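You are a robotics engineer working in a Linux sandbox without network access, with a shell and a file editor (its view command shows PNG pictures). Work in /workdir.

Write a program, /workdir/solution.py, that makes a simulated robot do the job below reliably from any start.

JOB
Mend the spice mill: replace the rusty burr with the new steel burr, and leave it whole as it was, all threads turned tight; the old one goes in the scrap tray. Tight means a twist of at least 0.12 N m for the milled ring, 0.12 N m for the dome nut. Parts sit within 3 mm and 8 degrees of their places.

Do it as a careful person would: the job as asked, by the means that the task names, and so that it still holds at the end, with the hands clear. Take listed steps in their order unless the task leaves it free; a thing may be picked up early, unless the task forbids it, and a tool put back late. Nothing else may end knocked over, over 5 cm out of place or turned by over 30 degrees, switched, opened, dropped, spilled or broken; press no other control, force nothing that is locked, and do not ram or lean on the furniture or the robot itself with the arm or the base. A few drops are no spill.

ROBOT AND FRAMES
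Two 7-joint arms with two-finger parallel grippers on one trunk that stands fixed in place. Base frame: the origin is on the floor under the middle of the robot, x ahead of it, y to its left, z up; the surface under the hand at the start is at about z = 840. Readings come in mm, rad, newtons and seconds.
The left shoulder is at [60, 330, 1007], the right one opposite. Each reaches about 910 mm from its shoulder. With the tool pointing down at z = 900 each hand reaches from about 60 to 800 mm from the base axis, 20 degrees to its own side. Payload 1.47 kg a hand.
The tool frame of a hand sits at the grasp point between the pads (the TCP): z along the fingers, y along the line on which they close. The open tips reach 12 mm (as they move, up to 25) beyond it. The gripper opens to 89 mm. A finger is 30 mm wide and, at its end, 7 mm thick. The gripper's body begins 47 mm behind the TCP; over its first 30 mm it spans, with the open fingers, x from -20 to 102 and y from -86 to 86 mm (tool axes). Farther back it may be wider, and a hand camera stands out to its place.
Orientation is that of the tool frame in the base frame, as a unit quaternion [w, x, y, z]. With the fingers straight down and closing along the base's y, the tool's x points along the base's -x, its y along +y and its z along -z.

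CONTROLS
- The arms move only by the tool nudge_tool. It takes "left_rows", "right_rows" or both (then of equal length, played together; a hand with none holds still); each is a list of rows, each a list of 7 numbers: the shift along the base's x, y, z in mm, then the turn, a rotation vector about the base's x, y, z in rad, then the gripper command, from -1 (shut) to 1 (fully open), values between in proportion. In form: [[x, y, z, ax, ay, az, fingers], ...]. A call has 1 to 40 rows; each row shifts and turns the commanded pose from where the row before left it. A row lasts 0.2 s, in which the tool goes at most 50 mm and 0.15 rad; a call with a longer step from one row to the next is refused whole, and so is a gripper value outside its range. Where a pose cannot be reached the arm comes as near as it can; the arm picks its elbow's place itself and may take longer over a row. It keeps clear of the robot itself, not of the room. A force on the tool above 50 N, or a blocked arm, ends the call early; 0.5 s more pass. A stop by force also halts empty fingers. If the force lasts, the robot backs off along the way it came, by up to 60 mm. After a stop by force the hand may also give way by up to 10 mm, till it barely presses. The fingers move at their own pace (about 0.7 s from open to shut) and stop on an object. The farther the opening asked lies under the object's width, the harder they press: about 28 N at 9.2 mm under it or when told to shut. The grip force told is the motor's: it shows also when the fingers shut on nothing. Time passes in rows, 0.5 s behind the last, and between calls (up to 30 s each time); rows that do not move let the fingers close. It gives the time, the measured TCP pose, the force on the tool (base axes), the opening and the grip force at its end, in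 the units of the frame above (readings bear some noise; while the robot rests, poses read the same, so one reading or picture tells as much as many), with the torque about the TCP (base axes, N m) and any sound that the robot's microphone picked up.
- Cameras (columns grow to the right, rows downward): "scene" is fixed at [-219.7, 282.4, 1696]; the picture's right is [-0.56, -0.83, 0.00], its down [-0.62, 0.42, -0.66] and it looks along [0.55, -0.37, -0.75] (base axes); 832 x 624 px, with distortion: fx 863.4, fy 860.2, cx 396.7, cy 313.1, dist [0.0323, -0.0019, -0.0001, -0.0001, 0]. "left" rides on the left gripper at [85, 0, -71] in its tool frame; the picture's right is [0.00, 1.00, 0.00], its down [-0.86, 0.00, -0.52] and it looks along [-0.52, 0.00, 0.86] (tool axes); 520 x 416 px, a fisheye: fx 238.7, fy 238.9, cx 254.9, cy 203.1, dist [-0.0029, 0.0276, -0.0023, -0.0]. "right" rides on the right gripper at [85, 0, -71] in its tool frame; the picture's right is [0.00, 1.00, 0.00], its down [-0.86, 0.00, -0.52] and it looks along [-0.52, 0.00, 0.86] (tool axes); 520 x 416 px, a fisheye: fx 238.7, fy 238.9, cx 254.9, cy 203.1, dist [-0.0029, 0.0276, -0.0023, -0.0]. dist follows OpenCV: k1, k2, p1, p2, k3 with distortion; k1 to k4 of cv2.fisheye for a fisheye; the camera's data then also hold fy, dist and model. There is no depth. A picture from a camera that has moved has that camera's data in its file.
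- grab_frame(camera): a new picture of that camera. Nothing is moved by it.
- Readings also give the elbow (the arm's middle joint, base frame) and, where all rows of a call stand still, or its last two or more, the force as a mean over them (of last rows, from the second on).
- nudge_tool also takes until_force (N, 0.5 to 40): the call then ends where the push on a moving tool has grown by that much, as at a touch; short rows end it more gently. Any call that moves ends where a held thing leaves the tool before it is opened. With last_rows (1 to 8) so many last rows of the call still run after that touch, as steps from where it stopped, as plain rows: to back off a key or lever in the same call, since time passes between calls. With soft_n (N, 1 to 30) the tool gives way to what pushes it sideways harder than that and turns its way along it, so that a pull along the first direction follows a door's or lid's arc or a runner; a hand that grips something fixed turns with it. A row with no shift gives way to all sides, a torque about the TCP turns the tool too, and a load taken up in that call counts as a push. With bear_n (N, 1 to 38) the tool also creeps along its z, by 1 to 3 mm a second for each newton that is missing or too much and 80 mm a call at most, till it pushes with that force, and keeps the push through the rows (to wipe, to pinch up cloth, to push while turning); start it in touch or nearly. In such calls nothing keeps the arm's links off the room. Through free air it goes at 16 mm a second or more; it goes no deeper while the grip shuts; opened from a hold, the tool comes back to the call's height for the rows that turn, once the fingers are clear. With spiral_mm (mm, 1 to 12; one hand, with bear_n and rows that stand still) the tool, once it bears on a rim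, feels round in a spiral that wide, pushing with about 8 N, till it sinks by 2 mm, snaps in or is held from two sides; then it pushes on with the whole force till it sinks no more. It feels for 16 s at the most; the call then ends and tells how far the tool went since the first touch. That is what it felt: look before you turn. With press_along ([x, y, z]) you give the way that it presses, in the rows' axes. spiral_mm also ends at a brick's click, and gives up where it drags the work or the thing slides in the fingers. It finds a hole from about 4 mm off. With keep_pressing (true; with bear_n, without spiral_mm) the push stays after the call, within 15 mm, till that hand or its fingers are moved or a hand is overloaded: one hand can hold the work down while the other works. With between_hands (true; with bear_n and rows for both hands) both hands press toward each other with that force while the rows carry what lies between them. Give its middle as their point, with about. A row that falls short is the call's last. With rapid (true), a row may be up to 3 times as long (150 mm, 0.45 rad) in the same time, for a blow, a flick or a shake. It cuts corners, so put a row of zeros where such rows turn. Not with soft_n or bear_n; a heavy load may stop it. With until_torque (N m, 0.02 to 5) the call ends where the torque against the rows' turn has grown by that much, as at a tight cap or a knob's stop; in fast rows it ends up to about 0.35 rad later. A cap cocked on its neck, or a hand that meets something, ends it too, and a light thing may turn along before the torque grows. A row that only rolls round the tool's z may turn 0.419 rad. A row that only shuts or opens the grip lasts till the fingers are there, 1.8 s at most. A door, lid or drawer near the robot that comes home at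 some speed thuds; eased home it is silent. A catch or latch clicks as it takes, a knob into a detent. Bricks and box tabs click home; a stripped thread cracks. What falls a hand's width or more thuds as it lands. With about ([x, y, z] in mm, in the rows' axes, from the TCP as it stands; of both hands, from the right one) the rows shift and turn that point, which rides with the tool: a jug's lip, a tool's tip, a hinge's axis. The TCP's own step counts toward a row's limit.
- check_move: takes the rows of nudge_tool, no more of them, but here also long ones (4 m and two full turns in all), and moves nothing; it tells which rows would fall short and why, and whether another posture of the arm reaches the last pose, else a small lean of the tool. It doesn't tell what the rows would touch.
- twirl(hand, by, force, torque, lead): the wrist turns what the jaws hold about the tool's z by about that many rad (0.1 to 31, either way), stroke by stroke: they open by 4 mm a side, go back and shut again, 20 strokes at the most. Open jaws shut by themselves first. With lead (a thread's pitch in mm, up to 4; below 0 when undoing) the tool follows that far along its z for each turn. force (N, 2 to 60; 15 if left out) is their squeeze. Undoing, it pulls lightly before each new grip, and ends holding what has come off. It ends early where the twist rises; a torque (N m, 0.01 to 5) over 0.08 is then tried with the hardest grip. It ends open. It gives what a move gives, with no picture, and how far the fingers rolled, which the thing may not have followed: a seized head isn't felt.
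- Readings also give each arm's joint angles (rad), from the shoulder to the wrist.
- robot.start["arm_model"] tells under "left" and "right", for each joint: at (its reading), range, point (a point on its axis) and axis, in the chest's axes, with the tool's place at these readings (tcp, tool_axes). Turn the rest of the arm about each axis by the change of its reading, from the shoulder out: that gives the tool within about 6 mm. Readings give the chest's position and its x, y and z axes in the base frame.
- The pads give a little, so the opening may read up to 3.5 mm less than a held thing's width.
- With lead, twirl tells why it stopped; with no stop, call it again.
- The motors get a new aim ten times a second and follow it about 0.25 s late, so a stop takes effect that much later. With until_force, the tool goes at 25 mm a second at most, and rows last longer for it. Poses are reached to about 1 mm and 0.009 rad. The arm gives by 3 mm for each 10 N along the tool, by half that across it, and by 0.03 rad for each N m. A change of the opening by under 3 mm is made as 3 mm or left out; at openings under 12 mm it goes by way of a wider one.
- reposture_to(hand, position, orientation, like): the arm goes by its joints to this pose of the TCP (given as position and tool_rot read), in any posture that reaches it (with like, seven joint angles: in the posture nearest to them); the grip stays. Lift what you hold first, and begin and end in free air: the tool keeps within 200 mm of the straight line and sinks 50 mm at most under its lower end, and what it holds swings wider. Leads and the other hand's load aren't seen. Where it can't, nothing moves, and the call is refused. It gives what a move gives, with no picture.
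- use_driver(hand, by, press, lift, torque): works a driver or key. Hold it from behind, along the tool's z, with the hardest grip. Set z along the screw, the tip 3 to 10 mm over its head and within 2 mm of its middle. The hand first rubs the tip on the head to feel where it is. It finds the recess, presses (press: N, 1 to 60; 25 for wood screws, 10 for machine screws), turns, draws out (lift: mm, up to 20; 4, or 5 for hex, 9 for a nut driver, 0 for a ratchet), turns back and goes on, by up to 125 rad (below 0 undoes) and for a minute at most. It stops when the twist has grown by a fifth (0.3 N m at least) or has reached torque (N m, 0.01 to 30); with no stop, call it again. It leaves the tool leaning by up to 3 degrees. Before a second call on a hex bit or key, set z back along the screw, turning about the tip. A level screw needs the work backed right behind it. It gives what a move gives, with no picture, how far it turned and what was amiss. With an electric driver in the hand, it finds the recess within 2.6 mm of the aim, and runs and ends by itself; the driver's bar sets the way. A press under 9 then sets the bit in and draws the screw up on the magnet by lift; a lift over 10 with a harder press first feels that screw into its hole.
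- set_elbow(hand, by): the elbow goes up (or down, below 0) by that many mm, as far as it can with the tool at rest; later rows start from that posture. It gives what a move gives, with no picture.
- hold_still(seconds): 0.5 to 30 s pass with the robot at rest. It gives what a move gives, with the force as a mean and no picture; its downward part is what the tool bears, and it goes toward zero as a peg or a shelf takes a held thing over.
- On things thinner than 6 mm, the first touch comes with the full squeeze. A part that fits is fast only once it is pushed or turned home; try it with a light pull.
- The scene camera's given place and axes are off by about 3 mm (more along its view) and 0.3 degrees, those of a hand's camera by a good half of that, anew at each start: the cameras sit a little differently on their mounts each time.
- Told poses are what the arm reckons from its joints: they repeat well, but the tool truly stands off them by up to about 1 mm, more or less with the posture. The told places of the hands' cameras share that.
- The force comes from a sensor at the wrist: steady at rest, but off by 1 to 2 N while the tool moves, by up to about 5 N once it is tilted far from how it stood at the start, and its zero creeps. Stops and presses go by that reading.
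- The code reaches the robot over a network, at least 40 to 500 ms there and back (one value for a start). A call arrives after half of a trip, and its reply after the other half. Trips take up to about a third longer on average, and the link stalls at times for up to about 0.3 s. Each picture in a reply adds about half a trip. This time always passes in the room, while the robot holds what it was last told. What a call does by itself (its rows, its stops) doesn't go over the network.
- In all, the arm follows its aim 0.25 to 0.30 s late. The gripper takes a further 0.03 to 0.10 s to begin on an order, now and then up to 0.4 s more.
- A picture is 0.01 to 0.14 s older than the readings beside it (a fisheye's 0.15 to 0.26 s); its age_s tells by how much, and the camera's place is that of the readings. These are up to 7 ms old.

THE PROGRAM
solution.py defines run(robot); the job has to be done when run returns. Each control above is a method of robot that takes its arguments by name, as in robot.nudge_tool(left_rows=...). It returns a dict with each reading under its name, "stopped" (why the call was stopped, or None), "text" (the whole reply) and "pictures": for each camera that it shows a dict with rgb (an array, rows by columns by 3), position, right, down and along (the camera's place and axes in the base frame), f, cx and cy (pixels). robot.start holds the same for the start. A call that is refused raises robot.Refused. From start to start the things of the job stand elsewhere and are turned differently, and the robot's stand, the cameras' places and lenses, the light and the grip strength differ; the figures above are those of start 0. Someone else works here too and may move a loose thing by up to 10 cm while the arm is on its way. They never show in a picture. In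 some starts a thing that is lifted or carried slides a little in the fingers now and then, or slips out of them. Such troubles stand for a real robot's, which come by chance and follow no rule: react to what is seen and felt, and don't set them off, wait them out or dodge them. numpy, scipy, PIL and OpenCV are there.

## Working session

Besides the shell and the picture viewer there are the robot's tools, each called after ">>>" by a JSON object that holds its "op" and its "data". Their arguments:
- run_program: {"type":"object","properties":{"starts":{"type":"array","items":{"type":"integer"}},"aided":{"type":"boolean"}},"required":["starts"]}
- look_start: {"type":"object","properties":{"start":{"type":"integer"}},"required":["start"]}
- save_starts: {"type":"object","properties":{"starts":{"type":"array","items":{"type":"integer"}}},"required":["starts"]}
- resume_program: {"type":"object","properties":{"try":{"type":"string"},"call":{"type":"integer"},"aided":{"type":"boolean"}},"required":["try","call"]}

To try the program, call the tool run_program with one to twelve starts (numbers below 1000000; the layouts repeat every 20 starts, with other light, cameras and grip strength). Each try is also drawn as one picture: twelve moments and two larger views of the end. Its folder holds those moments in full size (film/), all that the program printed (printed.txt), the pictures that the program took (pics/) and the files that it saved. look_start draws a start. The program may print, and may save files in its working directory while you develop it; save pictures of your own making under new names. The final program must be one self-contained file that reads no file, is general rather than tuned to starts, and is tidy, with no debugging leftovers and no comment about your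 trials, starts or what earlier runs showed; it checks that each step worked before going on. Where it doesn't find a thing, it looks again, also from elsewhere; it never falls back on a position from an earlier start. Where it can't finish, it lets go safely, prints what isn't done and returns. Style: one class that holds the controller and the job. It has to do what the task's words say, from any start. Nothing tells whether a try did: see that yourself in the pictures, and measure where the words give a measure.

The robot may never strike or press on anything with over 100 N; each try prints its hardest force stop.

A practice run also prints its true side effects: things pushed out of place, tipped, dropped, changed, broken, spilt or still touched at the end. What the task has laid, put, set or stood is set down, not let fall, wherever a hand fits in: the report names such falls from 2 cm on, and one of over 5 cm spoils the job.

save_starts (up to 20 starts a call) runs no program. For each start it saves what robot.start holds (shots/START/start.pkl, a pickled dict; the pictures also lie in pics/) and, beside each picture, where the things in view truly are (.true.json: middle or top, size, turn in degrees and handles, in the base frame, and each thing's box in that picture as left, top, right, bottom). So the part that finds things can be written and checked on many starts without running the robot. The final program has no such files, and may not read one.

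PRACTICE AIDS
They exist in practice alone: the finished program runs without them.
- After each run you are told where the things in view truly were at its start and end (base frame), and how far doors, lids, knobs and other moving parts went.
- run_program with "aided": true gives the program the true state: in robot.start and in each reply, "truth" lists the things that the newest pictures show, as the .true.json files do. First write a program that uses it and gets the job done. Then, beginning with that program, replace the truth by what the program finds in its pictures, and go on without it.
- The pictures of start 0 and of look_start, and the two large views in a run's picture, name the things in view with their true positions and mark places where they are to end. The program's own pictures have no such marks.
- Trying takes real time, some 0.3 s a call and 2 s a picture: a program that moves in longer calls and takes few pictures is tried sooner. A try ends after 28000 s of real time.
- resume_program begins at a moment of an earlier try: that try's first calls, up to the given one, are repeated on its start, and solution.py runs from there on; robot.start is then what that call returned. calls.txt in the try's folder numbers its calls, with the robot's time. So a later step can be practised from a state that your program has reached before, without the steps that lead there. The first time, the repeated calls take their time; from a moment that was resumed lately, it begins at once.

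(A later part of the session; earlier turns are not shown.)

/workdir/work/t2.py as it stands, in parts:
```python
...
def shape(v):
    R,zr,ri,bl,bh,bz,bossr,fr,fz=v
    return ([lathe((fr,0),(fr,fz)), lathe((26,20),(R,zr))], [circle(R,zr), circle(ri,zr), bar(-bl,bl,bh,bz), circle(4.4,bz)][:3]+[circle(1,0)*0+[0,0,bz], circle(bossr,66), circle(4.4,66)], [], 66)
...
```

```bash
cd /workdir/runs; sed -n 1,130p 019_start19/log.txt | cut -c1-190
```

```text
1 1.7 put_right_arm_aside<survey p 318.8 27.1 1174.2 F 0.1 -0.3 0.1 tz 0.01 w 88.8 q 0.79 -2.29 
   ## scan pic hopper [420. -40. 910.] -> [S(0.64 [ 368.3 -174.9  910. ] h90.0 t0) S(0.34 [542.4 -12.9 910. ] h110.2 t0) S(0.29 [359.9   6.4 910. ] h126.0 t0)] axis [420. -40.] TRUE [370, -1
2 8.0 travel<mill_from_above p 368.5 -174.7 1076.6 F 0.4 -0.1 -0.2 tz 0.0 w 60.0 q 0.93 -0.52 
3 9.2 mill_from_above<watch_mill p 368.4 -174.6 1077.1 F 0.4 -0.1 0.1 tz 0.0 w 60.0 q 0.93 -0.52 
4 9.2 PIC 0 mill_from_above<watch_mill<survey
   ## mill_from_above [ 368.3 -174.9] -> [pic S(0.65 [ 370.6 -179.8  910. ] h90.0 t0)] axis [ 368.3 -174.9] TRUE [370, -180] y-90 t0 z840 
6 17.4 travel<mill_from_above p 370.0 -179.4 1076.7 F 0.0 -0.2 0.2 tz -0.01 w 60.0 q 1.23 2.52 
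7 18.6 mill_from_above<survey p 370.5 -179.6 1076.9 F 0.1 -0.2 0.0 tz 0.0 w 60.0 q 1.23 2.52 
8 18.6 PIC 1 mill_from_above<survey<run
   ## mill_from_above [ 370.6 -179.8] 4.71 -> [pic S(0.68 [ 369.7 -177.4  910. ] h90.0 t0)] axis [ 370.6 -179.8] TRUE [370, -180] y-90 t0 z840 
   ## calibrate S(0.68 [ 369.7 -177.4  910. ] h90.0 t0) -> None axis [ 370.1 -178.6] TRUE [370, -180] y-90 t0 z840 shift [-1.2  0.5  0. ]
10 25.1 travel<overviews p 370.6 41.3 1139.4 F -0.1 -0.4 -0.3 tz 0.0 w 88.8 q 0.98 -0.8 
11 26.3 overviews<find_tray p 370.6 41.3 1139.4 F 0.2 -0.1 -0.0 tz 0.0 w 88.8 q 0.98 -0.79 
12 26.3 PIC 2 overviews<find_tray<survey
   ## find_tray -> S(1.00 [419.1  -7.6 840. ] h90.0 t0) axis [ 370.1 -178.6] TRUE [370, -180] y-90 t0 z840 
14 28.5 travel<overviews p 370.1 -49.6 1139.7 F 0.4 0.0 0.0 tz 0.0 w 88.8 q 1.01 -0.69 
15 29.6 overviews<leads p 370.4 -48.8 1140.2 F 0.3 0.0 0.0 tz 0.01 w 88.8 q 1.01 -0.69 
16 29.6 PIC 3 overviews<leads<find
   ## scan pic steel burr [370.1 -48.6 840. ] -> [S(0.69 [316.2 -58.6 840. ] h0.0 t0) S(0.53 [ 367.  -212.7  840. ] h0.0 t0) S(0.30 [495.9 -11.  840. ] h0.0 t0) S(0.28 [ 395.7 -153.3  840. ]
   ## rusty pic steel burr S(0.69 [316.2 -58.6 840. ] h0.0 t0) -> False axis [ 370.1 -178.6] TRUE [316, -61] y-125 t0 z840 
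   ## stance steel burr [316.2 -58.6 840. ] [0 0 159] -> 1.57 axis [ 370.1 -178.6] TRUE [316, -61] y-125 t0 z840 
18 31.9 travel<inspect p 315.9 -58.5 1067.3 F 0.0 0.0 0.1 tz -0.01 w 88.8 q 1.06 -0.58 
19 33.1 travel<inspect p 316.7 -58.9 999.0 F 0.2 -0.1 0.6 tz 0.0 w 88.8 q 1.04 -0.58 
20 34.3 inspect<find p 317.0 -58.3 998.7 F 0.0 0.2 -0.0 tz 0.0 w 88.8 q 1.04 -0.58 
21 34.3 PIC 4 inspect<find<survey
   ## rusty pic steel burr S(0.61 [315.9 -58.8 840. ] h0.0 t0) -> False axis [ 370.1 -178.6] TRUE [316, -61] y-125 t0 z840 
   ## stance steel burr [315.9 -58.8 840. ] [0 0 94] -> 4.45 axis [ 370.1 -178.6] TRUE [316, -61] y-125 t0 z840 
23 36.5 rise<travel p 316.9 -57.9 1066.3 F 0.3 0.1 -0.3 tz 0.01 w 88.8 q 1.03 -0.58 
24 39.2 travel<inspect p 316.7 -58.1 1067.3 F 0.1 0.0 0.1 tz 0.0 w 88.8 q 0.91 2.3 
25 40.8 travel<inspect p 316.5 -58.8 933.7 F 0.0 0.1 -0.1 tz 0.0 w 88.8 q 0.9 2.3 
26 42.0 inspect<find p 316.5 -58.6 934.0 F 0.2 0.0 0.2 tz 0.01 w 88.8 q 0.9 2.3 
27 42.0 PIC 5 inspect<find<survey
   ## rusty pic steel burr S(0.60 [316.6 -59.  840. ] h0.0 t0) -> False axis [ 370.1 -178.6] TRUE [316, -61] y-125 t0 z840 
   ## inspect steel burr [316.2 -58.6] False -> S(0.60 [316.6 -59.  840. ] h0.0 t0) axis [ 370.1 -178.6] TRUE [316, -61] y-125 t0 z840 
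   ## survey -> None axis [ 370.1 -178.6] TRUE [370, -180] y-90 t0 z840 
29 44.7 rise<travel p 316.5 -58.1 1066.7 F 0.3 -0.1 -0.1 tz 0.01 w 88.8 q 0.88 2.29 
30 49.8 travel<overviews p 371.8 152.5 1140.0 F 0.1 -0.2 0.3 tz 0.01 w 88.8 q 1.15 -0.86 
31 51.0 overviews<free_spot p 371.4 152.3 1139.5 F 0.3 -0.2 0.1 tz 0.01 w 88.8 q 1.15 -0.86 
32 51.0 PIC 6 overviews<free_spot<take_off
   ## free_spot dome nut -> [300.1  21.4 840. ] axis [ 370.1 -178.6] TRUE [370, -180] y-90 t0 z998 
33 54.2 travel<mill_from_above p 371.9 -178.1 1076.1 F -0.1 0.1 -0.3 tz 0.0 w 60.0 q 1.24 -0.63 
34 55.4 mill_from_above<watch_mill p 371.8 -178.1 1076.6 F 0.1 -0.1 0.0 tz 0.0 w 60.0 q 1.24 -0.63 
35 55.4 PIC 7 mill_from_above<watch_mill<locate
   ## mill_from_above [ 370.1 -178.6] -> [pic S(0.63 [ 370.6 -179.9  910. ] h88.5 t0)] axis [ 370.1 -178.6] TRUE [370, -180] y-90 t0 z840 
   ## locate dome nut -> S(0.63 [ 370.6 -179.9  998. ] h88.5 t0) axis [ 370.6 -179.9] TRUE [370, -180] y-90 t0 z998 
36 57.8 travel<grip p 372.1 -179.3 1050.2 F 0.2 0.1 0.1 tz 0.0 w 36.0 q 1.25 -0.63 
37 59.5 centre<grip p 371.2 -180.0 1050.0 F 0.1 0.2 0.0 tz 0.0 w 36.0 q 1.25 -0.63 
38 60.5 centre<grip p 371.2 -180.0 1050.0 F 0.1 0.1 0.1 tz 0.01 w 36.0 q 1.25 -0.63 
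39 62.3 grip<take p 370.7 -179.6 1024.6 F 0.3 0.0 0.1 tz 0.01 w 36.0 q 1.26 -0.63 
40 63.9 shut_on<grip p 369.9 -179.5 1024.9 F -1.4 0.8 0.5 tz 0.0 w 21.6 q 1.26 -0.63 
   ## grip dome nut S(0.63 [ 370.6 -179.9  998. ] h88.5 t0) [1.57] -> True axis [ 370.6 -179.9] TRUE [370, -180] y-90 t0 z998 
41 66.7 regrip<unscrew p 371.7 -178.6 1024.3 F 0.0 -0.0 0.1 tz 0.02 w 31.7 q 1.1 -2.15 
42 68.0 shut_on<regrip p 371.7 -179.7 1024.3 F 0.8 -2.2 0.1 tz 0.0 w 21.6 q 1.1 -2.15 
43 71.4 stroke<unscrew p 369.0 -181.7 1025.0 F -0.3 -5.8 0.1 tz -0.02 w 21.1 q 1.55 2.03 
44 76.0 regrip<unscrew p 372.0 -179.2 1025.5 F -0.0 0.1 -0.0 tz 0.01 w 32.4 q 1.1 -2.03 
45 77.6 shut_on<regrip p 372.0 -179.4 1025.4 F 0.0 -0.4 0.0 tz 0.0 w 21.6 q 1.1 -2.03 
46 81.0 stroke<unscrew p 369.4 -181.4 1025.9 F -2.1 -3.9 0.0 tz -0.02 w 21.6 q 1.54 2.02 
47 85.6 regrip<unscrew p 372.0 -179.0 1026.3 F 0.1 0.0 0.0 tz 0.0 w 32.4 q 1.09 -2.02 
48 86.9 shut_on<regrip p 372.0 -179.2 1026.2 F 0.2 -0.5 0.1 tz 0.0 w 21.6 q 1.09 -2.02 
49 90.3 stroke<unscrew p 369.3 -181.4 1026.9 F -1.3 -3.9 0.1 tz 0.0 w 21.6 q 1.53 2.03 
50 94.5 regrip<unscrew p 371.5 -178.9 1027.6 F -0.2 -0.0 -0.1 tz -0.01 w 31.7 q 1.07 -2.02 
51 95.8 shut_on<regrip p 371.6 -179.3 1027.5 F 0.5 -1.4 -0.1 tz -0.01 w 21.1 q 1.07 -2.02 
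52 99.2 stroke<unscrew p 369.5 -181.1 1028.3 F -1.2 -3.6 -0.2 tz 0.0 w 21.1 q 1.51 2.03 
53 103.4 regrip<unscrew p 371.7 -179.6 1028.3 F 0.1 0.1 -0.1 tz 0.01 w 32.4 q 1.09 -2.04 
54 104.7 shut_on<regrip p 371.7 -179.5 1028.3 F -0.0 0.5 0.0 tz 0.02 w 21.1 q 1.09 -2.04 
55 108.1 stroke<unscrew p 369.5 -181.3 1029.1 F -1.5 -3.0 0.1 tz -0.01 w 21.1 q 1.53 2.02 
56 112.3 regrip<unscrew p 371.7 -178.6 1029.8 F -0.1 0.1 0.1 tz 0.01 w 32.4 q 1.07 -2.02 
57 113.9 shut_on<regrip p 371.9 -179.4 1029.7 F 0.4 -1.6 0.0 tz 0.01 w 21.6 q 1.07 -2.02 
58 117.2 stroke<unscrew p 369.3 -181.3 1030.5 F -1.8 -3.7 0.1 tz -0.02 w 21.6 q 1.53 2.02 
59 121.9 regrip<unscrew p 371.4 -179.1 1030.7 F -0.1 0.1 -0.1 tz 0.01 w 31.7 q 1.09 -2.03 
60 123.2 shut_on<regrip p 371.5 -179.5 1030.7 F 0.4 -0.9 0.0 tz 0.02 w 21.6 q 1.09 -2.03 
61 126.6 stroke<unscrew p 369.6 -181.1 1031.5 F -2.4 -2.1 -0.1 tz 0.0 w 21.6 q 1.52 2.03 
62 130.8 regrip<unscrew p 371.8 -178.5 1032.3 F -0.1 -0.1 0.0 tz 0.01 w 32.4 q 1.07 -2.03 
63 132.2 shut_on<regrip p 372.0 -179.2 1032.2 F 0.7 -1.8 -0.1 tz 0.01 w 21.1 q 1.07 -2.03 
64 135.5 stroke<unscrew p 369.8 -181.3 1032.8 F -2.4 -1.7 -0.1 tz 0.0 w 21.1 q 1.52 2.03 
65 139.7 regrip<unscrew p 371.6 -178.8 1033.0 F 0.2 -0.1 0.1 tz 0.0 w 32.4 q 1.07 -2.03 
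66 141.1 shut_on<regrip p 371.9 -179.2 1032.9 F 0.5 -1.8 0.0 tz 0.01 w 21.6 q 1.07 -2.03 
67 144.5 stroke<unscrew p 369.6 -180.9 1033.8 F -1.5 -3.3 0.2 tz -0.01 w 21.1 q 1.5 2.04 
68 146.1 on_thread<unscrew p 369.6 -180.9 1033.8 F -0.3 -4.8 -4.0 tz -0.01 w 21.1 q 1.5 2.04 
69 147.0 on_thread<unscrew p 369.6 -180.9 1033.8 F -0.7 -4.3 0.1 tz -0.01 w 21.1 q 1.5 2.04 
70 151.7 regrip<unscrew p 371.5 -178.6 1034.1 F 0.0 -0.0 0.0 tz 0.01 w 31.7 q 1.06 -2.04 
71 153.2 shut_on<regrip p 371.6 -179.3 1033.9 F 0.6 -1.6 0.2 tz -0.01 w 21.6 q 1.06 -2.04 
72 156.6 stroke<unscrew p 369.9 -180.6 1034.9 F -2.6 -2.2 -0.0 tz 0.0 w 21.6 q 1.47 2.05 
73 158.2 on_thread<unscrew p 372.2 -179.1 1037.7 F -0.3 -0.0 -0.5 tz 0.01 w 21.6 q 1.47 2.04 
74 159.2 take<carry p 372.1 -178.8 1041.9 F 0.0 -0.1 -0.4 tz 0.0 w 21.6 q 1.46 2.04 
75 160.1 rise<travel p 371.1 -178.6 1070.0 F -0.3 -0.1 -0.6 tz 0.02 w 21.6 q 1.43 2.05 
76 162.3 travel<set_down p 301.1 22.5 1071.3 F 0.0 0.3 -0.4 tz 0.01 w 21.6 q 1.69 2.31 
77 164.8 travel<set_down p 301.1 20.8 903.1 F -0.1 0.0 -0.4 tz 0.0 w 21.6 q 1.66 2.27 
78 166.4 set_down<park p 301.2 21.2 884.9 F -0.3 0.2 -0.5 tz 0.0 w 21.6 q 1.66 2.24 
79 169.0 set_down<park p 301.1 20.9 870.3 F -0.1 0.0 0.1 tz -0.01 w 21.6 q 1.66 2.22 stopped in row 9: FORCE
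80 171.0 release<set_down p 301.4 22.6 870.2 F -0.4 -0.1 0.2 tz 0.0 w 33.1 q 1.66 2.21 
81 172.3 set_down<park p 301.4 22.4 910.1 F -0.2 0.1 -0.2 tz 0.02 w 33.1 q 1.63 2.25 
   ## set_down [300.1  21.4 840. ] 4.34 0.00 -> True axis [ 370.3 -179.5] TRUE [370, -180] y-90 t0 z840 
   ## carry dome nut . -> None axis [ 370.3 -179.5] TRUE [302, 22] y139 t0 z840 
82 174.4 rise<travel p 301.2 22.3 1066.5 F 0.1 0.1 -0.1 tz 0.01 w 33.1 q 1.61 2.28 
83 179.4 travel<mill_from_above p 370.2 -177.8 1076.9 F -0.3 -0.3 0.4 tz 0.0 w 60.5 q 1.43 -0.7 
84 180.5 mill_from_above<run p 370.5 -177.4 1077.0 F 0.1 0.0 0.1 tz 0.0 w 60.5 q 1.43 -0.7 
85 180.5 PIC 8 mill_from_above<run<run
   ## mill_from_above [ 370.3 -179.5] -> [pic S(0.70 [ 370.  -179.7  910. ] h90.0 t0)] axis [ 370.3 -179.5] TRUE [370, -180] y-90 t0 z840 
   ## calibrate S(0.70 [ 370.  -179.7  910. ] h90.0 t0) -> None axis [ 370.3 -179.5] TRUE [370, -180] y-90 t0 z840 shift [-1.4  0.2  0. ]
87 184.1 travel<overviews p 370.6 152.8 1140.2 F -0.1 0.3 0.2 tz 0.01 w 88.8 q 1.46 -0.72 
88 185.3 overviews<free_spot p 370.6 152.6 1140.2 F -0.3 -0.0 -0.1 tz 0.01 w 88.8 q 1.46 -0.73 
89 185.3 PIC 9 overviews<free_spot<take_off
   ## free_spot crank -> [330.3 150.5 840. ] axis [ 370.3 -179.5] TRUE [371, -213] y-89 t6 z980 
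90 188.3 travel<mill_from_above p 370.1 -177.8 1077.1 F -0.2 0.1 -0.1 tz 0.02 w 60.0 q 1.43 -0.7 
91 189.4 mill_from_above<watch_mill p 370.3 -177.7 1077.1 F -0.2 0.2 -0.2 tz 0.01 w 60.0 q 1.43 -0.7 
92 189.4 PIC 10 mill_from_above<watch_mill<locate
   ## mill_from_above [ 370.3 -179.5] -> [pic S(0.71 [ 370.7 -179.7  910. ] h90.0 t0)] axis [ 370.3 -179.5] TRUE [370, -180] y-90 t0 z840 
   ## locate crank -> S(0.49 [ 370.3 -179.5  986. ] h-89.3 t0) axis [ 370.3 -179.5] TRUE [371, -213] y-89 t6 z980 
93 192.3 travel<grip p 370.7 -177.7 1031.1 F -0.3 0.0 0.1 tz 0.01 w 31.9 q 1.49 -0.71 
94 193.2 centre<grip p 370.0 -179.3 1030.7 F -0.2 0.2 -0.1 tz 0.02 w 31.9 q 1.49 -0.71 
95 194.8 grip<take p 370.6 -179.3 1012.6 F 0.0 0.2 -0.1 tz 0.02 w 31.9 q 1.5 -0.71 
96 195.8 centre<grip p 370.7 -179.2 1012.7 F 0.0 0.2 -0.1 tz 0.02 w 31.9 q 1.5 -0.71 
97 196.7 centre<grip p 369.4 -179.8 1012.7 F 0.0 0.1 -0.1 tz 0.01 w 31.9 q 1.5 -0.71 
98 198.1 shut_on<grip p 369.6 -179.8 1012.7 F 0.2 0.0 -0.2 tz 0.01 w 18.0 q 1.5 -0.71 
   ## grip crank S(0.49 [ 370.3 -179.5  986. ] h-89.3 t0) [1.58] -> True axis [ 370.3 -179.5] TRUE [371, -213] y-89 t6 z980 
99 200.1 take<carry p 369.5 -179.6 1041.9 F 0.0 0.0 -0.7 tz 0.01 w 18.0 q 1.48 -0.7 
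100 201.1 rise<travel p 369.5 -179.7 1054.1 F -0.2 -0.1 -0.8 tz 0.02 w 18.0 q 1.46 -0.7 
101 204.4 travel<set_down p 330.9 152.3 1055.2 F -0.1 0.0 -0.7 tz 0.01 w 18.0 q 1.45 -0.57 
102 206.2 travel<set_down p 331.6 152.3 898.6 F -0.4 0.4 -0.5 tz 0.01 w 18.0 q 1.45 -0.55 
103 208.5 set_down<park p 330.9 152.7 880.6 F -0.2 -0.3 -0.6 tz 0.0 w 18.0 q 1.45 -0.56 
104 211.3 set_down<park p 331.7 152.4 864.9 F -0.2 0.0 0.0 tz 0.02 w 18.0 q 1.46 -0.57 stopped in row 10: FORCE
105 212.6 release<set_down p 331.7 152.4 864.9 F -0.4 -0.1 -0.3 tz 0.01 w 30.0 q 1.46 -0.57 
106 213.7 set_down<park p 331.0 153.0 905.2 F -0.2 0.1 -0.1 tz 0.0 w 30.0 q 1.42 -0.57 
   ## set_down [330.3 150.5 840. ] 1.58 0.00 -> True axis [ 370.1 -179.5] TRUE [370, -180] y-90 t0 z840 
   ## carry crank . -> None axis [ 370.1 -179.5] TRUE [333, 120] y-90 t0 z840 
108 216.1 rise<travel p 330.3 152.5 1054.6 F -0.2 0.0 -0.1 tz 0.0 w 30.0 q 1.44 -0.58 
109 217.5 travel<overviews p 369.7 151.0 1140.2 F 0.1 0.0 0.0 tz 0.0 w 88.8 q 1.51 -0.71 
110 218.6 overviews<free_spot p 369.5 151.1 1139.7 F -0.1 0.0 -0.0 tz 0.0 w 88.8 q 1.51 -0.7 
111 218.6 PIC 11 overviews<free_spot<take_off
```

```bash
cd /workdir/runs; cut -c1-230 019_start16/log.txt | sed -n 10,60p; cat 019_start16/printed.txt; cat ../work/cam.py; ls 019_start16/film
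```

```text
   ## mill_from_above [371.8 -78.2] 4.71 -> [pic S(0.67 [370.  -80.6 910. ] h90.0 t0)] axis [371.8 -78.2] TRUE [370, -80] y-90 t0 z840 
   ## calibrate S(0.67 [370.  -80.6 910. ] h90.0 t0) -> None axis [370.7 -79.9] TRUE [370, -80] y-90 t0 z840 shift [ 0.7  0.7 -0. ]
10 23.5 travel<overviews p 371.0 140.1 1139.4 F 0.0 -0.2 0.0 tz 0.0 w 88.8 q 0.91 -0.93 
11 24.8 overviews<find_tray p 371.4 139.7 1139.3 F 0.1 -0.2 0.0 tz 0.0 w 88.8 q 0.91 -0.93 
12 24.8 PIC 2 overviews<find_tray<survey
   ## find_tray -> S(1.00 [420.2  91.1 840. ] h90.0 t0) axis [370.7 -79.9] TRUE [370, -80] y-90 t0 z840 
14 26.9 travel<overviews p 371.2 49.5 1138.8 F 0.1 0.2 -0.1 tz 0.0 w 88.8 q 0.95 -0.81 
15 28.2 overviews<leads p 371.1 49.5 1138.8 F -0.1 0.0 -0.1 tz 0.0 w 88.8 q 0.95 -0.81 
16 28.2 PIC 3 overviews<leads<find
   ## scan pic steel burr [370.7  50.1 840. ] -> [S(0.52 [ 369.  -115.3  840. ] h0.0 t0) S(0.32 [447.2 125.2 840. ] h0.0 t0) S(0.28 [398.4 -59.3 840. ] h0.0 t0) S(0.26 [ 460.8 -138.8  840. ] h0.0 t0)] axis [370.7 -79.9] TRUE [389,
18 31.4 travel<overviews p 351.4 -170.7 1138.6 F 0.2 -0.2 0.0 tz 0.01 w 88.8 q 1.11 -0.56 
19 32.7 overviews<leads p 351.7 -170.3 1139.1 F -0.1 -0.1 -0.2 tz 0.0 w 88.8 q 1.11 -0.56 
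20 32.7 PIC 4 overviews<leads<find
   ## scan pic steel burr [ 350.7 -169.9  840. ] -> [S(0.65 [ 390.3 -197.2  840. ] h0.0 t0) S(0.42 [388.3 -48.5 840. ] h0.0 t0) S(0.39 [ 221.6 -365.2  840. ] h0.0 t0) S(0.35 [ 312.9 -256.   840. ] h0.0 t0)] axis [370.7 -79.9] TRUE
   ## rusty pic steel burr S(0.65 [ 390.3 -197.2  840. ] h0.0 t0) -> False axis [370.7 -79.9] TRUE [389, -198] y-144 t0 z841 
   ## stance steel burr [ 390.3 -197.2  840. ] [0 0 159] -> 1.57 axis [370.7 -79.9] TRUE [389, -198] y-144 t0 z841 
22 36.0 travel<inspect p 391.4 -198.2 1066.4 F -0.1 -0.1 0.1 tz -0.01 w 88.8 q 1.07 -0.59 
23 38.0 travel<inspect p 391.5 -197.3 999.0 F -0.2 -0.5 -0.1 tz 0.0 w 88.8 q 1.08 -0.6 
24 39.2 inspect<find p 391.5 -197.3 999.0 F -0.1 -0.4 -0.1 tz -0.01 w 88.8 q 1.08 -0.6 
25 39.2 PIC 5 inspect<find<survey
   ## rusty pic steel burr S(0.65 [ 389.9 -197.2  840. ] h0.0 t0) -> False axis [370.7 -79.9] TRUE [389, -198] y-144 t0 z841 
   ## stance steel burr [ 389.9 -197.2  840. ] [0 0 94] -> 1.83 axis [370.7 -79.9] TRUE [389, -198] y-144 t0 z841 
27 41.6 rise<travel p 391.7 -197.9 1065.3 F -0.3 -0.2 -0.3 tz 0.01 w 88.8 q 1.06 -0.59 
28 42.8 travel<inspect p 391.5 -198.1 1066.4 F -0.1 -0.1 -0.1 tz 0.0 w 88.8 q 1.07 -0.34 
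29 44.4 travel<inspect p 392.0 -198.2 936.8 F 0.1 -0.4 5.3 tz 0.0 w 88.8 q 1.12 -0.36 
30 45.6 inspect<find p 391.9 -198.0 936.7 F 0.1 -0.5 5.4 tz 0.01 w 88.8 q 1.12 -0.36 
31 45.6 PIC 6 inspect<find<survey
   ## rusty pic steel burr S(0.56 [ 390.  -197.6  840. ] h0.0 t0) -> False axis [370.7 -79.9] TRUE [389, -198] y-144 t0 z841 
   ## inspect steel burr [ 390.3 -197.2] False -> S(0.56 [ 390.  -197.6  840. ] h0.0 t0) axis [370.7 -79.9] TRUE [389, -198] y-144 t0 z841 
   ## survey -> None axis [370.7 -79.9] TRUE [370, -80] y-90 t0 z840 
32 CHECK reaches<overviews<free_spot left hand would fall short: row 1 (row 1: the arm is stretched; short by 29.0 mm and 0.0 rad; another posture of the arm reaches the last pose)
33 CHECK reaches<overviews<free_spot left hand would fall short: row 1 (row 1: the arm is stretched; short by 29.0 mm and 0.0 rad; another posture of the arm reaches the last pose)
34 CHECK reaches<overviews<free_spot left hand would fall short: row 1, 2, 3 (row 1: the arm is stretched; short by 29.0 mm and 0.0 rad; another posture of the arm reaches the last pose)
35 CHECK reaches<overviews<free_spot left hand would fall short: row 1, 2, 3 (row 1: the arm is stretched; short by 29.0 mm and 0.0 rad; another posture of the arm reaches the last pose)
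36 CHECK reaches<overviews<free_spot left hand would fall short: row 1 (row 1: the arm is stretched; short by 29.0 mm and 0.0 rad; another posture of the arm reaches the last pose)
37 CHECK reaches<overviews<free_spot left hand would fall short: row 1 (row 1: the arm is stretched; short by 29.0 mm and 0.0 rad; another posture of the arm reaches the last pose)
38 CHECK reaches<overviews<free_spot left hand would fall short: row 1, 2 (row 1: the arm is stretched; short by 29.0 mm and 0.0 rad; another posture of the arm reaches the last pose)
39 CHECK reaches<overviews<free_spot left hand would fall short: row 1, 2 (row 1: the arm is stretched; short by 29.0 mm and 0.0 rad; another posture of the arm reaches the last pose)
40 CHECK reaches<overviews<free_spot left hand would fall short: row 1 (row 1: the arm is stretched; short by 29.0 mm and 0.0 rad; another posture of the arm reaches the last pose)
41 CHECK reaches<overviews<free_spot left hand would fall short: row 1 (row 1: the arm is stretched; short by 29.0 mm and 0.0 rad; another posture of the arm reaches the last pose)
42 CHECK reaches<overviews<free_spot left hand would fall short: row 1 (row 1: the arm is stretched; short by 29.0 mm and 0.0 rad; another posture of the arm reaches the last pose)
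43 CHECK reaches<overviews<free_spot left hand would fall short: row 1 (row 1: the arm is stretched; short by 29.0 mm and 0.0 rad; another posture of the arm reaches the last pose)
44 CHECK reaches<overviews<free_spot left hand would fall short: row 1, 2, 3, 4, 5, 6, 7, 8 (row 1: the arm is stretched; short by 29.0 mm and 0.0 rad; no clear posture reaches the last pose from here; it does with the tool turned
45 CHECK reaches<overviews<free_spot left hand would fall short: row 1, 2, 3, 4, 5, 6, 7, 8 (row 1: the arm is stretched; short by 29.0 mm and 0.0 rad; no clear posture reaches the last pose from here; it does with the tool turned
46 CHECK reaches<overviews<free_spot left hand would fall short: row 1 (row 1: the arm is stretched; short by 29.0 mm and 0.0 rad; another posture of the arm reaches the last pose)
47 CHECK reaches<overviews<free_spot left hand would fall short: row 1, 2 (row 1: the arm is stretched; short by 29.0 mm and 0.0 rad; another posture of the arm reaches the last pose)
48 CHECK reaches<overviews<free_spot left hand would fall short: row 1 (row 1: the arm is stretched; short by 29.0 mm and 0.0 rad; another posture of the arm reaches the last pose)
49 CHECK reaches<overviews<free_spot left hand would fall short: row 1 (row 1: the arm is stretched; short by 29.0 mm and 0.0 rad; another posture of the arm reaches the last pose)
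   ## free_spot RAISED StopIteration()
Traceback (most recent call last):
  File "solution.py", line 918, in run
CRASH 49 45.6 StopIteration()
import numpy as np, cv2, pickle, json
def project(p, P):
    P=np.asarray(P,float); d=P-np.asarray(p['position'])
    x=d@np.asarray(p['right']); y=d@np.asarray(p['down']); z=d@np.asarray(p['along'])
    k=p['dist']
    if p['model']=='fisheye':
        r=np.hypot(x,y); th=np.arctan2(r,z); t2=th*th
        td=th*(1+t2*(k[0]+t2*(k[1]+t2*(k[2]+t2*k[3]))))
        s=td/np.maximum(r,1e-9); u=x*s; v=y*s
    else:
        a=x/z;b=y/z;r2=a*a+b*b; s=1+r2*(k[0]+r2*(k[1]+r2*k[4]))
        u=a*s+2*k[2]*a*b+k[3]*(r2+2*a*a); v=b*s+k[2]*(r2+2*b*b)+2*k[3]*a*b
    return np.stack([p['cx']+p['f']*u,p['cy']+p['fy']*v],-1)
def ortho(p,x0,x1,y0,y1,z,s=2):
    # picture up = +x, left = +y
    xs=np.arange(x1,x0,-1/s); ys=np.arange(y1,y0,-1/s)
    X,Y=np.meshgrid(xs,ys,indexing='ij')
    uv=project(p,np.stack([X,Y,np.full_like(X,z)],-1)).astype(np.float32)
    return cv2.remap(p['rgb'],uv[...,0],uv[...,1],cv2.INTER_CUBIC)
def load(f):
    p=json.load(open(f.replace('.png','.json')))
    p['rgb']=cv2.imread(f)[...,::-1].copy()
    return p
def save(f,im): cv2.imwrite(f,np.ascontiguousarray(im[...,::-1]) if im.ndim==3 else im)
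def plane(p,o,u,v,ur,vr,s=8,grid=10,gamma=0.7):
    # picture right = u, up = v
    us=np.arange(ur[0],ur[1],1/s); vs=np.arange(vr[1],vr[0],-1/s)
    V,U=np.meshgrid(vs,us,indexing='ij')
    P=np.array(o,float)+U[...,None]*np.array(u,float)+V[...,None]*np.array(v,float)
    uv=project(p,P).astype(np.float32)
    im=cv2.remap(p['rgb'],uv[...,0],uv[...,1],cv2.INTER_CUBIC)
    im=(255*(im/255.)**gamma).astype(np.uint8)
    if grid:
        for a in range(int(np.ceil(ur[0]/grid))*grid,int(ur[1]),grid):
            for b in range(int(np.ceil(vr[0]/grid))*grid,int(vr[1]),grid):
                cv2.drawMarker(im,(int((a-ur[0])*s),int((vr[1]-b)*s)),(0,255,255),cv2.MARKER_CROSS,6,1)
        for b in range(int(np.ceil(vr[0]/grid))*grid,int(vr[1]),grid):
            cv2.putText(im,str(b),(2,int((vr[1]-b)*s)+4),0,0.4,(255,255,0),1)
    return im
00_0s.png
01_8s.png
02_16s.png
03_16s.png
04_24s.png
05_29s.png
06_36s.png
07_42s.png
08_47s.png
09_47s.png
10_52s.png
11_52s.png
```

View /workdir/runs/019_start16/film.png

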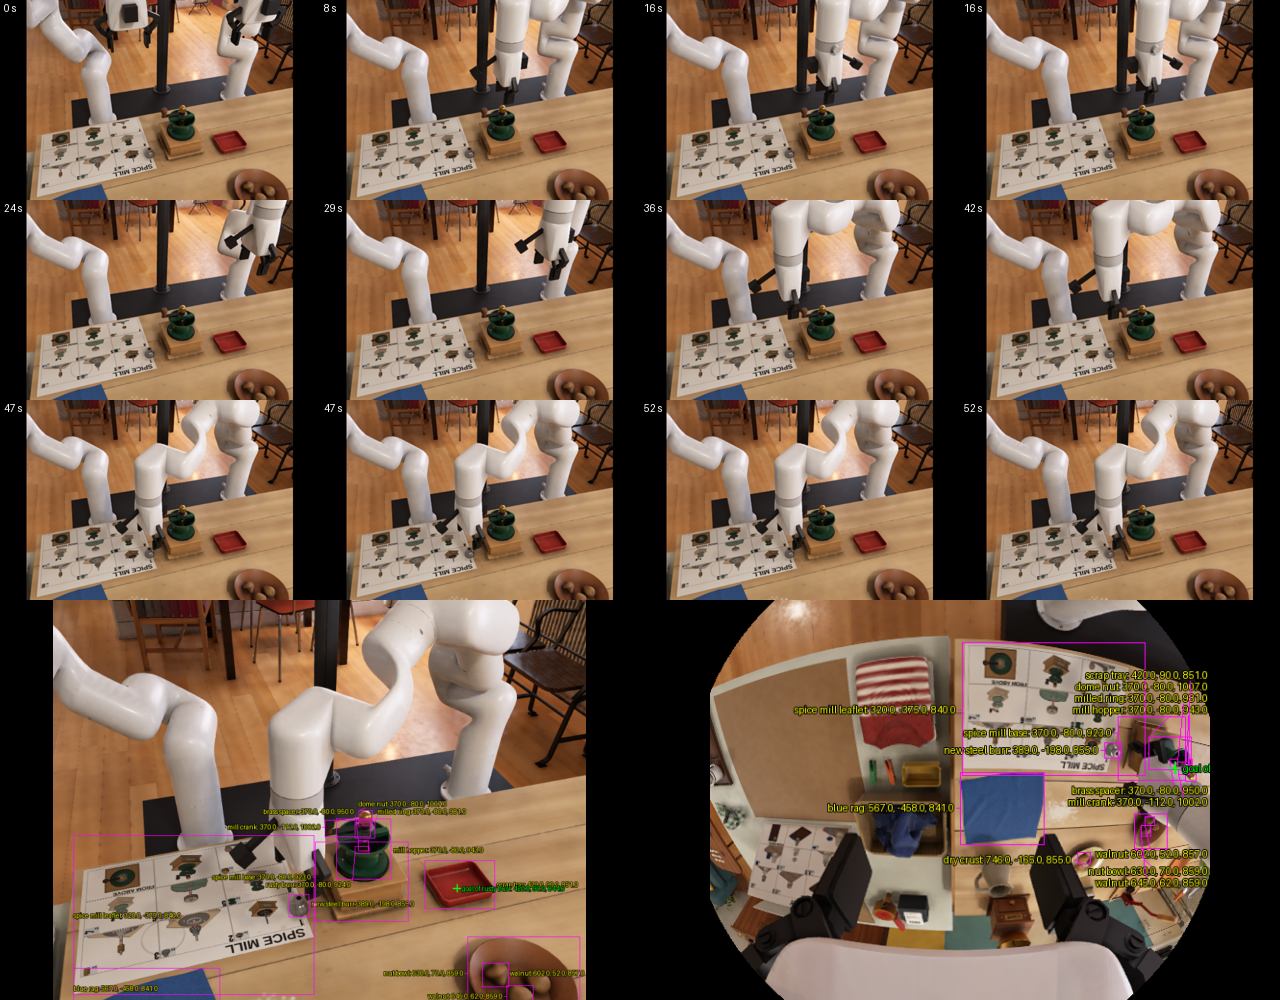

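```bash
cd /workdir/work; python -c "
import cv2,numpy as np
ims=[cv2.imread('../runs/019_start16/film/%s.png'%n) for n in ['01_8s','02_16s','07_42s','09_47s']]
print(ims[0].shape)
h,w=ims[0].shape[:2]
cs=[cv2.resize(i[int(h*0.1):int(h*0.85),int(w*0.3):int(w*0.8)],None,fx=1.2,fy=1.2,interpolation=cv2.INTER_CUBIC) for i in ims]
cv2.imwrite('o.png',np.hstack(cs)); print(np.hstack(cs).shape)
"
```

```text
(400, 640, 3)
(360, 1536, 3)
```

View /workdir/work/o.png

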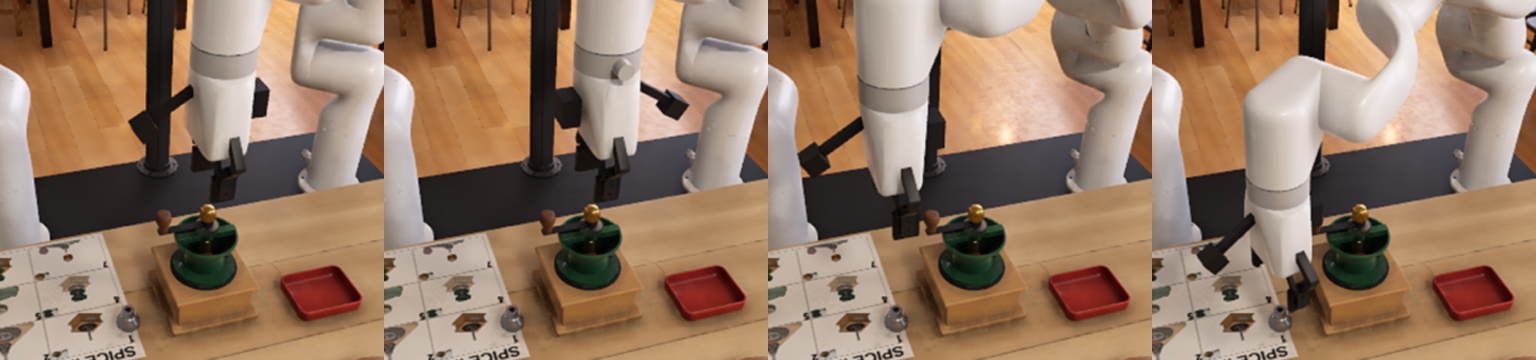

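```bash
cd /workdir/runs; grep -H -i "slip" 015*/printed.txt 017*/printed.txt 018*/printed.txt 019*/printed.txt | cut -c1-260; for s in 14 21; do grep -n -B4 -A14 "after_slip" 019_start$s/log.txt | cut -c1-200 | head -44; done
```

```text
017_start16/printed.txt:the dome nut slipped out
017_start17/printed.txt:the mill hopper slipped out
019_start12/printed.txt:the milled ring slipped out of the fingers; taking it again
019_start12/printed.txt:the milled ring slipped out of the fingers; taking it again
019_start12/printed.txt:the milled ring slipped out of the fingers; taking it again
019_start12/printed.txt:the milled ring slipped out of the fingers; taking it again
019_start14/printed.txt:the hopper slipped out of the fingers; taking it again
019_start14/printed.txt:spiral 268; the milled ring slipped out of the fingers; taking it again
019_start15/printed.txt:spiral 260; the milled ring slipped out of the fingers; taking it again
019_start15/printed.txt:the milled ring slipped out of the fingers; taking it again
019_start15/printed.txt:the milled ring slipped out of the fingers; taking it again
019_start15/printed.txt:the milled ring slipped out of the fingers; taking it again
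019_start17/printed.txt:the milled ring slipped out of the fingers; taking it again
019_start17/printed.txt:the milled ring slipped out of the fingers; taking it again
019_start17/printed.txt:the milled ring slipped out of the fingers; taking it again
019_start17/printed.txt:the milled ring slipped out of the fingers; taking it again
019_start18/printed.txt:spiral 247; spiral 378; the dome nut slipped out of the fingers; taking it again
019_start18/printed.txt:the dome nut slipped out of the fingers; taking it again
019_start18/printed.txt:the dome nut slipped out of the fingers; taking it again
019_start18/printed.txt:the dome nut slipped out of the fingers; taking it again
019_start19/printed.txt:spiral 255; the dome nut slipped out of the fingers; taking it again
019_start19/printed.txt:the dome nut slipped out of the fingers; taking it again
019_start21/printed.txt:spiral 298; the hopper slipped out of the fingers; taking it again
019_start21/printed.txt:the milled ring slipped out of the fingers; taking it again
019_start21/printed.txt:the milled ring slipped out of the fingers; taking it again
019_start21/printed.txt:the milled ring slipped out of the fingers; taking it again
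197-168 334.4 take<carry p 371.0 -179.6 1090.8 F 0.0 -0.5 -2.3 tz 0.01 w 20.0 q 1.38 -0.7 
198-169 335.4 rise<travel p 370.7 -179.5 1098.8 F 0.0 -0.4 -2.3 tz 0.01 w 20.0 q 1.36 -0.69 
199-170 338.4 travel<set_down p 369.3 260.7 1100.0 F -0.1 -0.3 0.7 tz 0.01 w 0.0 q 1.3 -0.83 heard: thud | stopped in row 11: the held thing left the tool
200-   ## set_down RAISED InterruptedError('the hopper slipped out of the fingers')
201:171 340.5 after_slip<carry p 369.3 260.3 1099.9 F -0.1 -0.5 0.6 tz 0.01 w 34.0 q 1.3 -0.83 
202:172 341.5 after_slip<carry p 369.3 260.3 1099.9 F -0.1 -0.5 0.6 tz 0.01 w 34.0 q 1.3 -0.83 
203:   ## after_slip -> None axis [ 370.3 -179.4] TRUE [370, -180] y-90 t0 z840 
204-   ## stance hopper [369.2 259.8 840. ] [0 0 196] -> 1.57 axis [ 370.3 -179.4] TRUE [378, 218] y-93 t0 z840 
205-174 342.8 travel<inspect p 369.0 259.6 1035.3 F -0.1 -0.4 0.8 tz 0.0 w 88.8 q 1.27 -0.81 
206-175 344.0 inspect<find p 369.2 259.8 1035.8 F -0.0 -0.5 0.8 tz 0.01 w 88.8 q 1.27 -0.81 
207-176 344.0 PIC 16 inspect<find<locate
208-   ## stance hopper [377.  221.9 840. ] [0 0 131] -> 1.57 axis [ 370.3 -179.4] TRUE [378, 218] y-93 t0 z840 
209-178 345.7 rise<travel p 369.3 259.9 1055.3 F 0.1 -0.6 0.5 tz 0.01 w 88.8 q 1.27 -0.82 
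210-179 346.6 travel<inspect p 377.3 221.9 1055.3 F 0.0 -0.2 0.8 tz 0.01 w 88.8 q 1.35 -0.78 
211-180 347.9 travel<inspect p 377.0 222.1 971.0 F 0.0 -0.2 0.7 tz 0.01 w 88.8 q 1.33 -0.76 
212-181 349.1 inspect<find p 376.8 222.0 971.0 F -0.1 -0.4 0.7 tz 0.01 w 88.8 q 1.33 -0.76 
213-182 349.1 PIC 17 inspect<find<locate
214-   ## inspect hopper [369.2 259.8] False -> S(0.77 [376.7 218.4 840. ] h87.2 t0) axis [ 370.3 -179.4] TRUE [378, 218] y-93 t0 z840 
215-   ## locate hopper -> S(0.77 [376.7 218.4 840. ] h87.2 t0) axis [ 370.3 -179.4] TRUE [378, 218] y-93 t0 z840 
216-   ## stance hopper [376.7 218.4 840. ] [0 0 77.50] -> 1.52 axis [ 370.3 -179.4] TRUE [378, 218] y-93 t0 z840 
217-184 351.6 travel<grip p 376.4 218.3 937.8 F -0.1 -0.5 0.5 tz 0.01 w 33.6 q 1.35 -0.8 
--
419-   ## start_thread milled ring 0.48 -> False axis [ 369.2 -177.1] TRUE [369, -179] y-99 t0 z983 
420-348 618.2 fit<carry p 368.0 -178.9 1012.3 F 1.9 -6.6 0.6 tz 0.02 w 31.2 q 1.42 -1.94 stopped in row 3: FORCE
421-350 619.8 rise<travel p 369.0 -176.7 1056.1 F 0.1 -0.9 1.2 tz 0.01 w 0.0 q 1.39 -1.93 stopped in row 2: the held thing left the tool
422-   ## free_spot RAISED InterruptedError('the milled ring slipped out of the fingers')
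423:351 621.9 after_slip<carry p 369.0 -176.7 1055.9 F 0.2 -0.9 1.1 tz 0.01 w 45.6 q 1.39 -1.93 
424:352 622.9 after_slip<carry p 369.0 -176.7 1055.9 F 0.2 -0.9 1.1 tz 0.01 w 45.6 q 1.39 -1.93 
425:   ## after_slip -> None axis [ 369.2 -177.1] TRUE [369, -177] y-91 t0 z840 
426-353 625.6 travel<mill_from_above p 369.1 -176.8 1077.1 F 0.2 -0.8 1.4 tz 0.01 w 59.6 q 1.47 -0.72 
427-354 626.7 mill_from_above<watch_mill p 369.0 -176.9 1076.7 F 0.1 -0.8 1.2 tz 0.02 w 59.6 q 1.47 -0.72 
428-355 626.7 PIC 31 mill_from_above<watch_mill<locate
429-   ## mill_from_above [ 369.2 -177.1] -> [pic S(0.72 [ 369.1 -176.8  910. ] h90.0 t0)] axis [ 369.2 -177.1] TRUE [369, -177] y-91 t0 z840 
430-   ## locate milled ring -> S(0.72 [ 369.2 -177.1  983.5] h90.0 t0) axis [ 369.2 -177.1] TRUE [369, -177] y-106 t0 z983 
431-356 628.4 travel<grip p 368.6 -176.9 1026.5 F 0.2 -0.8 1.3 tz 0.02 w 45.6 q 1.52 -0.73 
432-357 629.4 centre<grip p 368.8 -176.9 1026.1 F 0.0 -0.7 1.1 tz 0.02 w 45.6 q 1.52 -0.73 
433-358 630.9 grip<take p 369.2 -177.0 1009.7 F 0.0 -0.8 1.2 tz 0.02 w 45.6 q 1.55 -0.74 
434-359 632.7 shut_on<grip p 369.0 -176.9 1009.6 F -0.2 -0.7 1.3 tz 0.03 w 31.2 q 1.55 -0.74 
435-   ## grip milled ring S(0.72 [ 369.2 -177.1  983.5] h90.0 t0) [1.57] -> True axis [ 369.2 -177.1] TRUE [369, -177] y-106 t0 z983 
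436-360 635.4 regrip<unscrew p 368.8 -177.3 1009.5 F 0.1 -0.7 1.2 tz 0.02 w 42.4 q 1.4 -2.13 
437-361 636.8 shut_on<regrip p 369.3 -176.9 1009.4 F 0.2 -1.0 1.3 tz 0.02 w 31.6 q 1.4 -2.13 
438-362 640.2 stroke<unscrew p 368.4 -177.0 1010.8 F -0.1 -0.9 1.3 tz 0.02 w 31.6 q 1.8 1.95 
439-363 641.8 on_thread<unscrew p 368.8 -177.3 1012.7 F -0.1 -0.8 0.6 tz 0.02 w 31.6 q 1.8 1.95 
405-339 598.9 shut_on<grip p 310.5 250.0 917.2 F 0.5 0.3 0.5 tz -0.02 w 19.9 q 1.17 -0.68 
406-   ## grip hopper S(0.86 [310.4 249.5 840. ] h90.2 t0) [1.58] -> True axis [ 371.3 -178.1] TRUE [311, 248] y-90 t0 z840 
407-340 600.3 take<carry p 310.2 249.7 938.0 F 0.4 0.5 -2.8 tz 0.01 w 19.9 q 1.18 -0.68 
408-341 601.8 rise<travel p 310.7 250.1 1042.1 F 0.2 0.7 0.4 tz 0.01 w 0.0 q 1.21 -0.71 stopped in row 4: the held thing left the tool
409:342 604.4 after_slip<carry p 310.7 250.0 1042.3 F 0.5 0.7 0.4 tz 0.01 w 33.9 q 1.21 -0.71 
410:343 605.4 after_slip<carry p 310.4 250.4 1055.0 F 0.4 0.3 0.5 tz 0.01 w 33.9 q 1.22 -0.72 
411:   ## after_slip -> None axis [ 371.3 -178.1] TRUE [370, -180] y-90 t0 z840 
412-   ## stance hopper [310.7 249.5 840. ] [0 0 196] -> 1.57 axis [ 371.3 -178.1] TRUE [296, 223] y-89 t0 z840 
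413-345 607.2 travel<inspect p 310.3 249.9 1035.4 F 0.7 0.7 0.5 tz 0.01 w 88.5 q 1.2 -0.72 
414-346 608.4 inspect<find p 310.4 249.9 1035.5 F 0.6 0.7 0.5 tz 0.02 w 88.5 q 1.2 -0.72 
415-347 608.4 PIC 32 inspect<find<locate
416-   ## stance hopper [295.8 224.  840. ] [0 0 131] -> 1.57 axis [ 371.3 -178.1] TRUE [296, 223] y-89 t0 z840 
417-349 610.3 rise<travel p 310.4 249.1 1054.7 F 0.5 1.0 0.4 tz 0.01 w 88.5 q 1.21 -0.73 
418-350 611.3 travel<inspect p 295.8 223.6 1054.8 F 0.8 0.7 0.2 tz 0.0 w 88.5 q 1.24 -0.66 
419-351 612.6 travel<inspect p 295.6 224.0 970.5 F 0.3 0.7 0.4 tz 0.01 w 88.5 q 1.21 -0.64 
420-352 613.8 inspect<find p 295.7 224.0 971.0 F 0.4 0.6 0.3 tz 0.01 w 88.5 q 1.21 -0.64 
421-353 613.8 PIC 33 inspect<find<locate
422-   ## inspect hopper [310.7 249.5] False -> S(0.86 [295.6 224.4 840. ] h91.8 t0) axis [ 371.3 -178.1] TRUE [296, 223] y-89 t0 z840 
423-   ## locate hopper -> S(0.86 [295.6 224.4 840. ] h91.8 t0) axis [ 371.3 -178.1] TRUE [296, 223] y-89 t0 z840 
424-   ## stance hopper [295.6 224.4 840. ] [0 0 77.50] -> 1.60 axis [ 371.3 -178.1] TRUE [296, 223] y-89 t0 z840 
425-355 616.4 travel<grip p 295.3 224.1 937.6 F 0.5 0.6 0.4 tz 0.01 w 34.4 q 1.18 -0.62 
--
473-   ## start_thread milled ring -0.18 -> False axis [ 371.3 -178.1] TRUE [370, -180] y-91 t0 z983 
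474-395 688.5 fit<carry p 369.9 -179.6 1015.1 F -0.8 -0.8 3.3 tz 0.0 w 30.8 q 1.25 -1.99 stopped in row 3: FORCE
475-397 689.9 rise<travel p 371.7 -178.4 1051.6 F 0.6 0.2 0.3 tz 0.01 w 0.0 q 1.23 -1.98 stopped in row 2: the held thing left the tool
476-   ## free_spot RAISED InterruptedError('the milled ring slipped out of the fingers')
477:398 692.1 after_slip<carry p 371.7 -178.3 1051.6 F 0.8 0.7 0.5 tz 0.0 w 45.6 q 1.23 -1.98 
478:399 693.1 after_slip<carry p 371.3 -178.3 1054.6 F 0.4 0.5 0.4 tz 0.0 w 45.6 q 1.23 -1.98 
479:   ## after_slip -> None axis [ 371.3 -178.1] TRUE [370, -180] y-89 t0 z840 
480-400 696.0 travel<mill_from_above p 371.4 -178.4 1077.2 F 0.5 0.9 0.0 tz 0.0 w 59.6 q 1.33 -0.66 
481-401 697.2 mill_from_above<watch_mill p 371.4 -178.4 1077.2 F 0.4 0.8 0.0 tz 0.0 w 59.6 q 1.33 -0.67 
482-402 697.2 PIC 36 mill_from_above<watch_mill<locate
483-   ## mill_from_above [ 371.3 -178.1] -> [pic S(0.71 [ 371.  -177.9  910. ] h90.0 t0)] axis [ 371.3 -178.1] TRUE [370, -180] y-89 t0 z840 
484-   ## locate milled ring -> S(0.71 [ 371.3 -178.1  983.5] h90.0 t0) axis [ 371.3 -178.1] TRUE [370, -180] y-90 t0 z983 
485-403 699.1 travel<grip p 371.2 -178.6 1026.2 F 0.2 0.6 0.2 tz 0.01 w 45.6 q 1.36 -0.67 
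486-404 700.7 grip<take p 370.6 -178.8 1009.8 F 0.5 0.6 0.4 tz 0.01 w 45.6 q 1.37 -0.67 
487-405 701.7 centre<grip p 371.7 -177.9 1010.3 F 0.4 0.7 0.5 tz 0.0 w 45.6 q 1.37 -0.67 
488-406 703.1 shut_on<grip p 371.6 -177.9 1010.3 F 0.4 0.7 0.5 tz 0.01 w 31.6 q 1.37 -0.67 
489-   ## grip milled ring S(0.71 [ 371.3 -178.1  983.5] h90.0 t0) [1.57] -> True axis [ 371.3 -178.1] TRUE [370, -180] y-90 t0 z983 
490-407 705.9 regrip<unscrew p 370.7 -178.7 1009.6 F 0.4 0.6 0.5 tz 0.0 w 41.7 q 1.2 -2.14 
491-408 707.3 shut_on<regrip p 370.7 -179.1 1009.7 F 0.8 -1.0 0.4 tz 0.0 w 31.6 q 1.2 -2.14 
492-409 710.7 stroke<unscrew p 371.3 -178.9 1010.7 F 1.1 2.7 0.4 tz 0.0 w 31.6 q 1.67 1.98 
493-410 712.3 on_thread<unscrew p 371.3 -179.0 1011.9 F 2.1 3.0 -0.6 tz 0.01 w 31.6 q 1.67 1.99 
--
```

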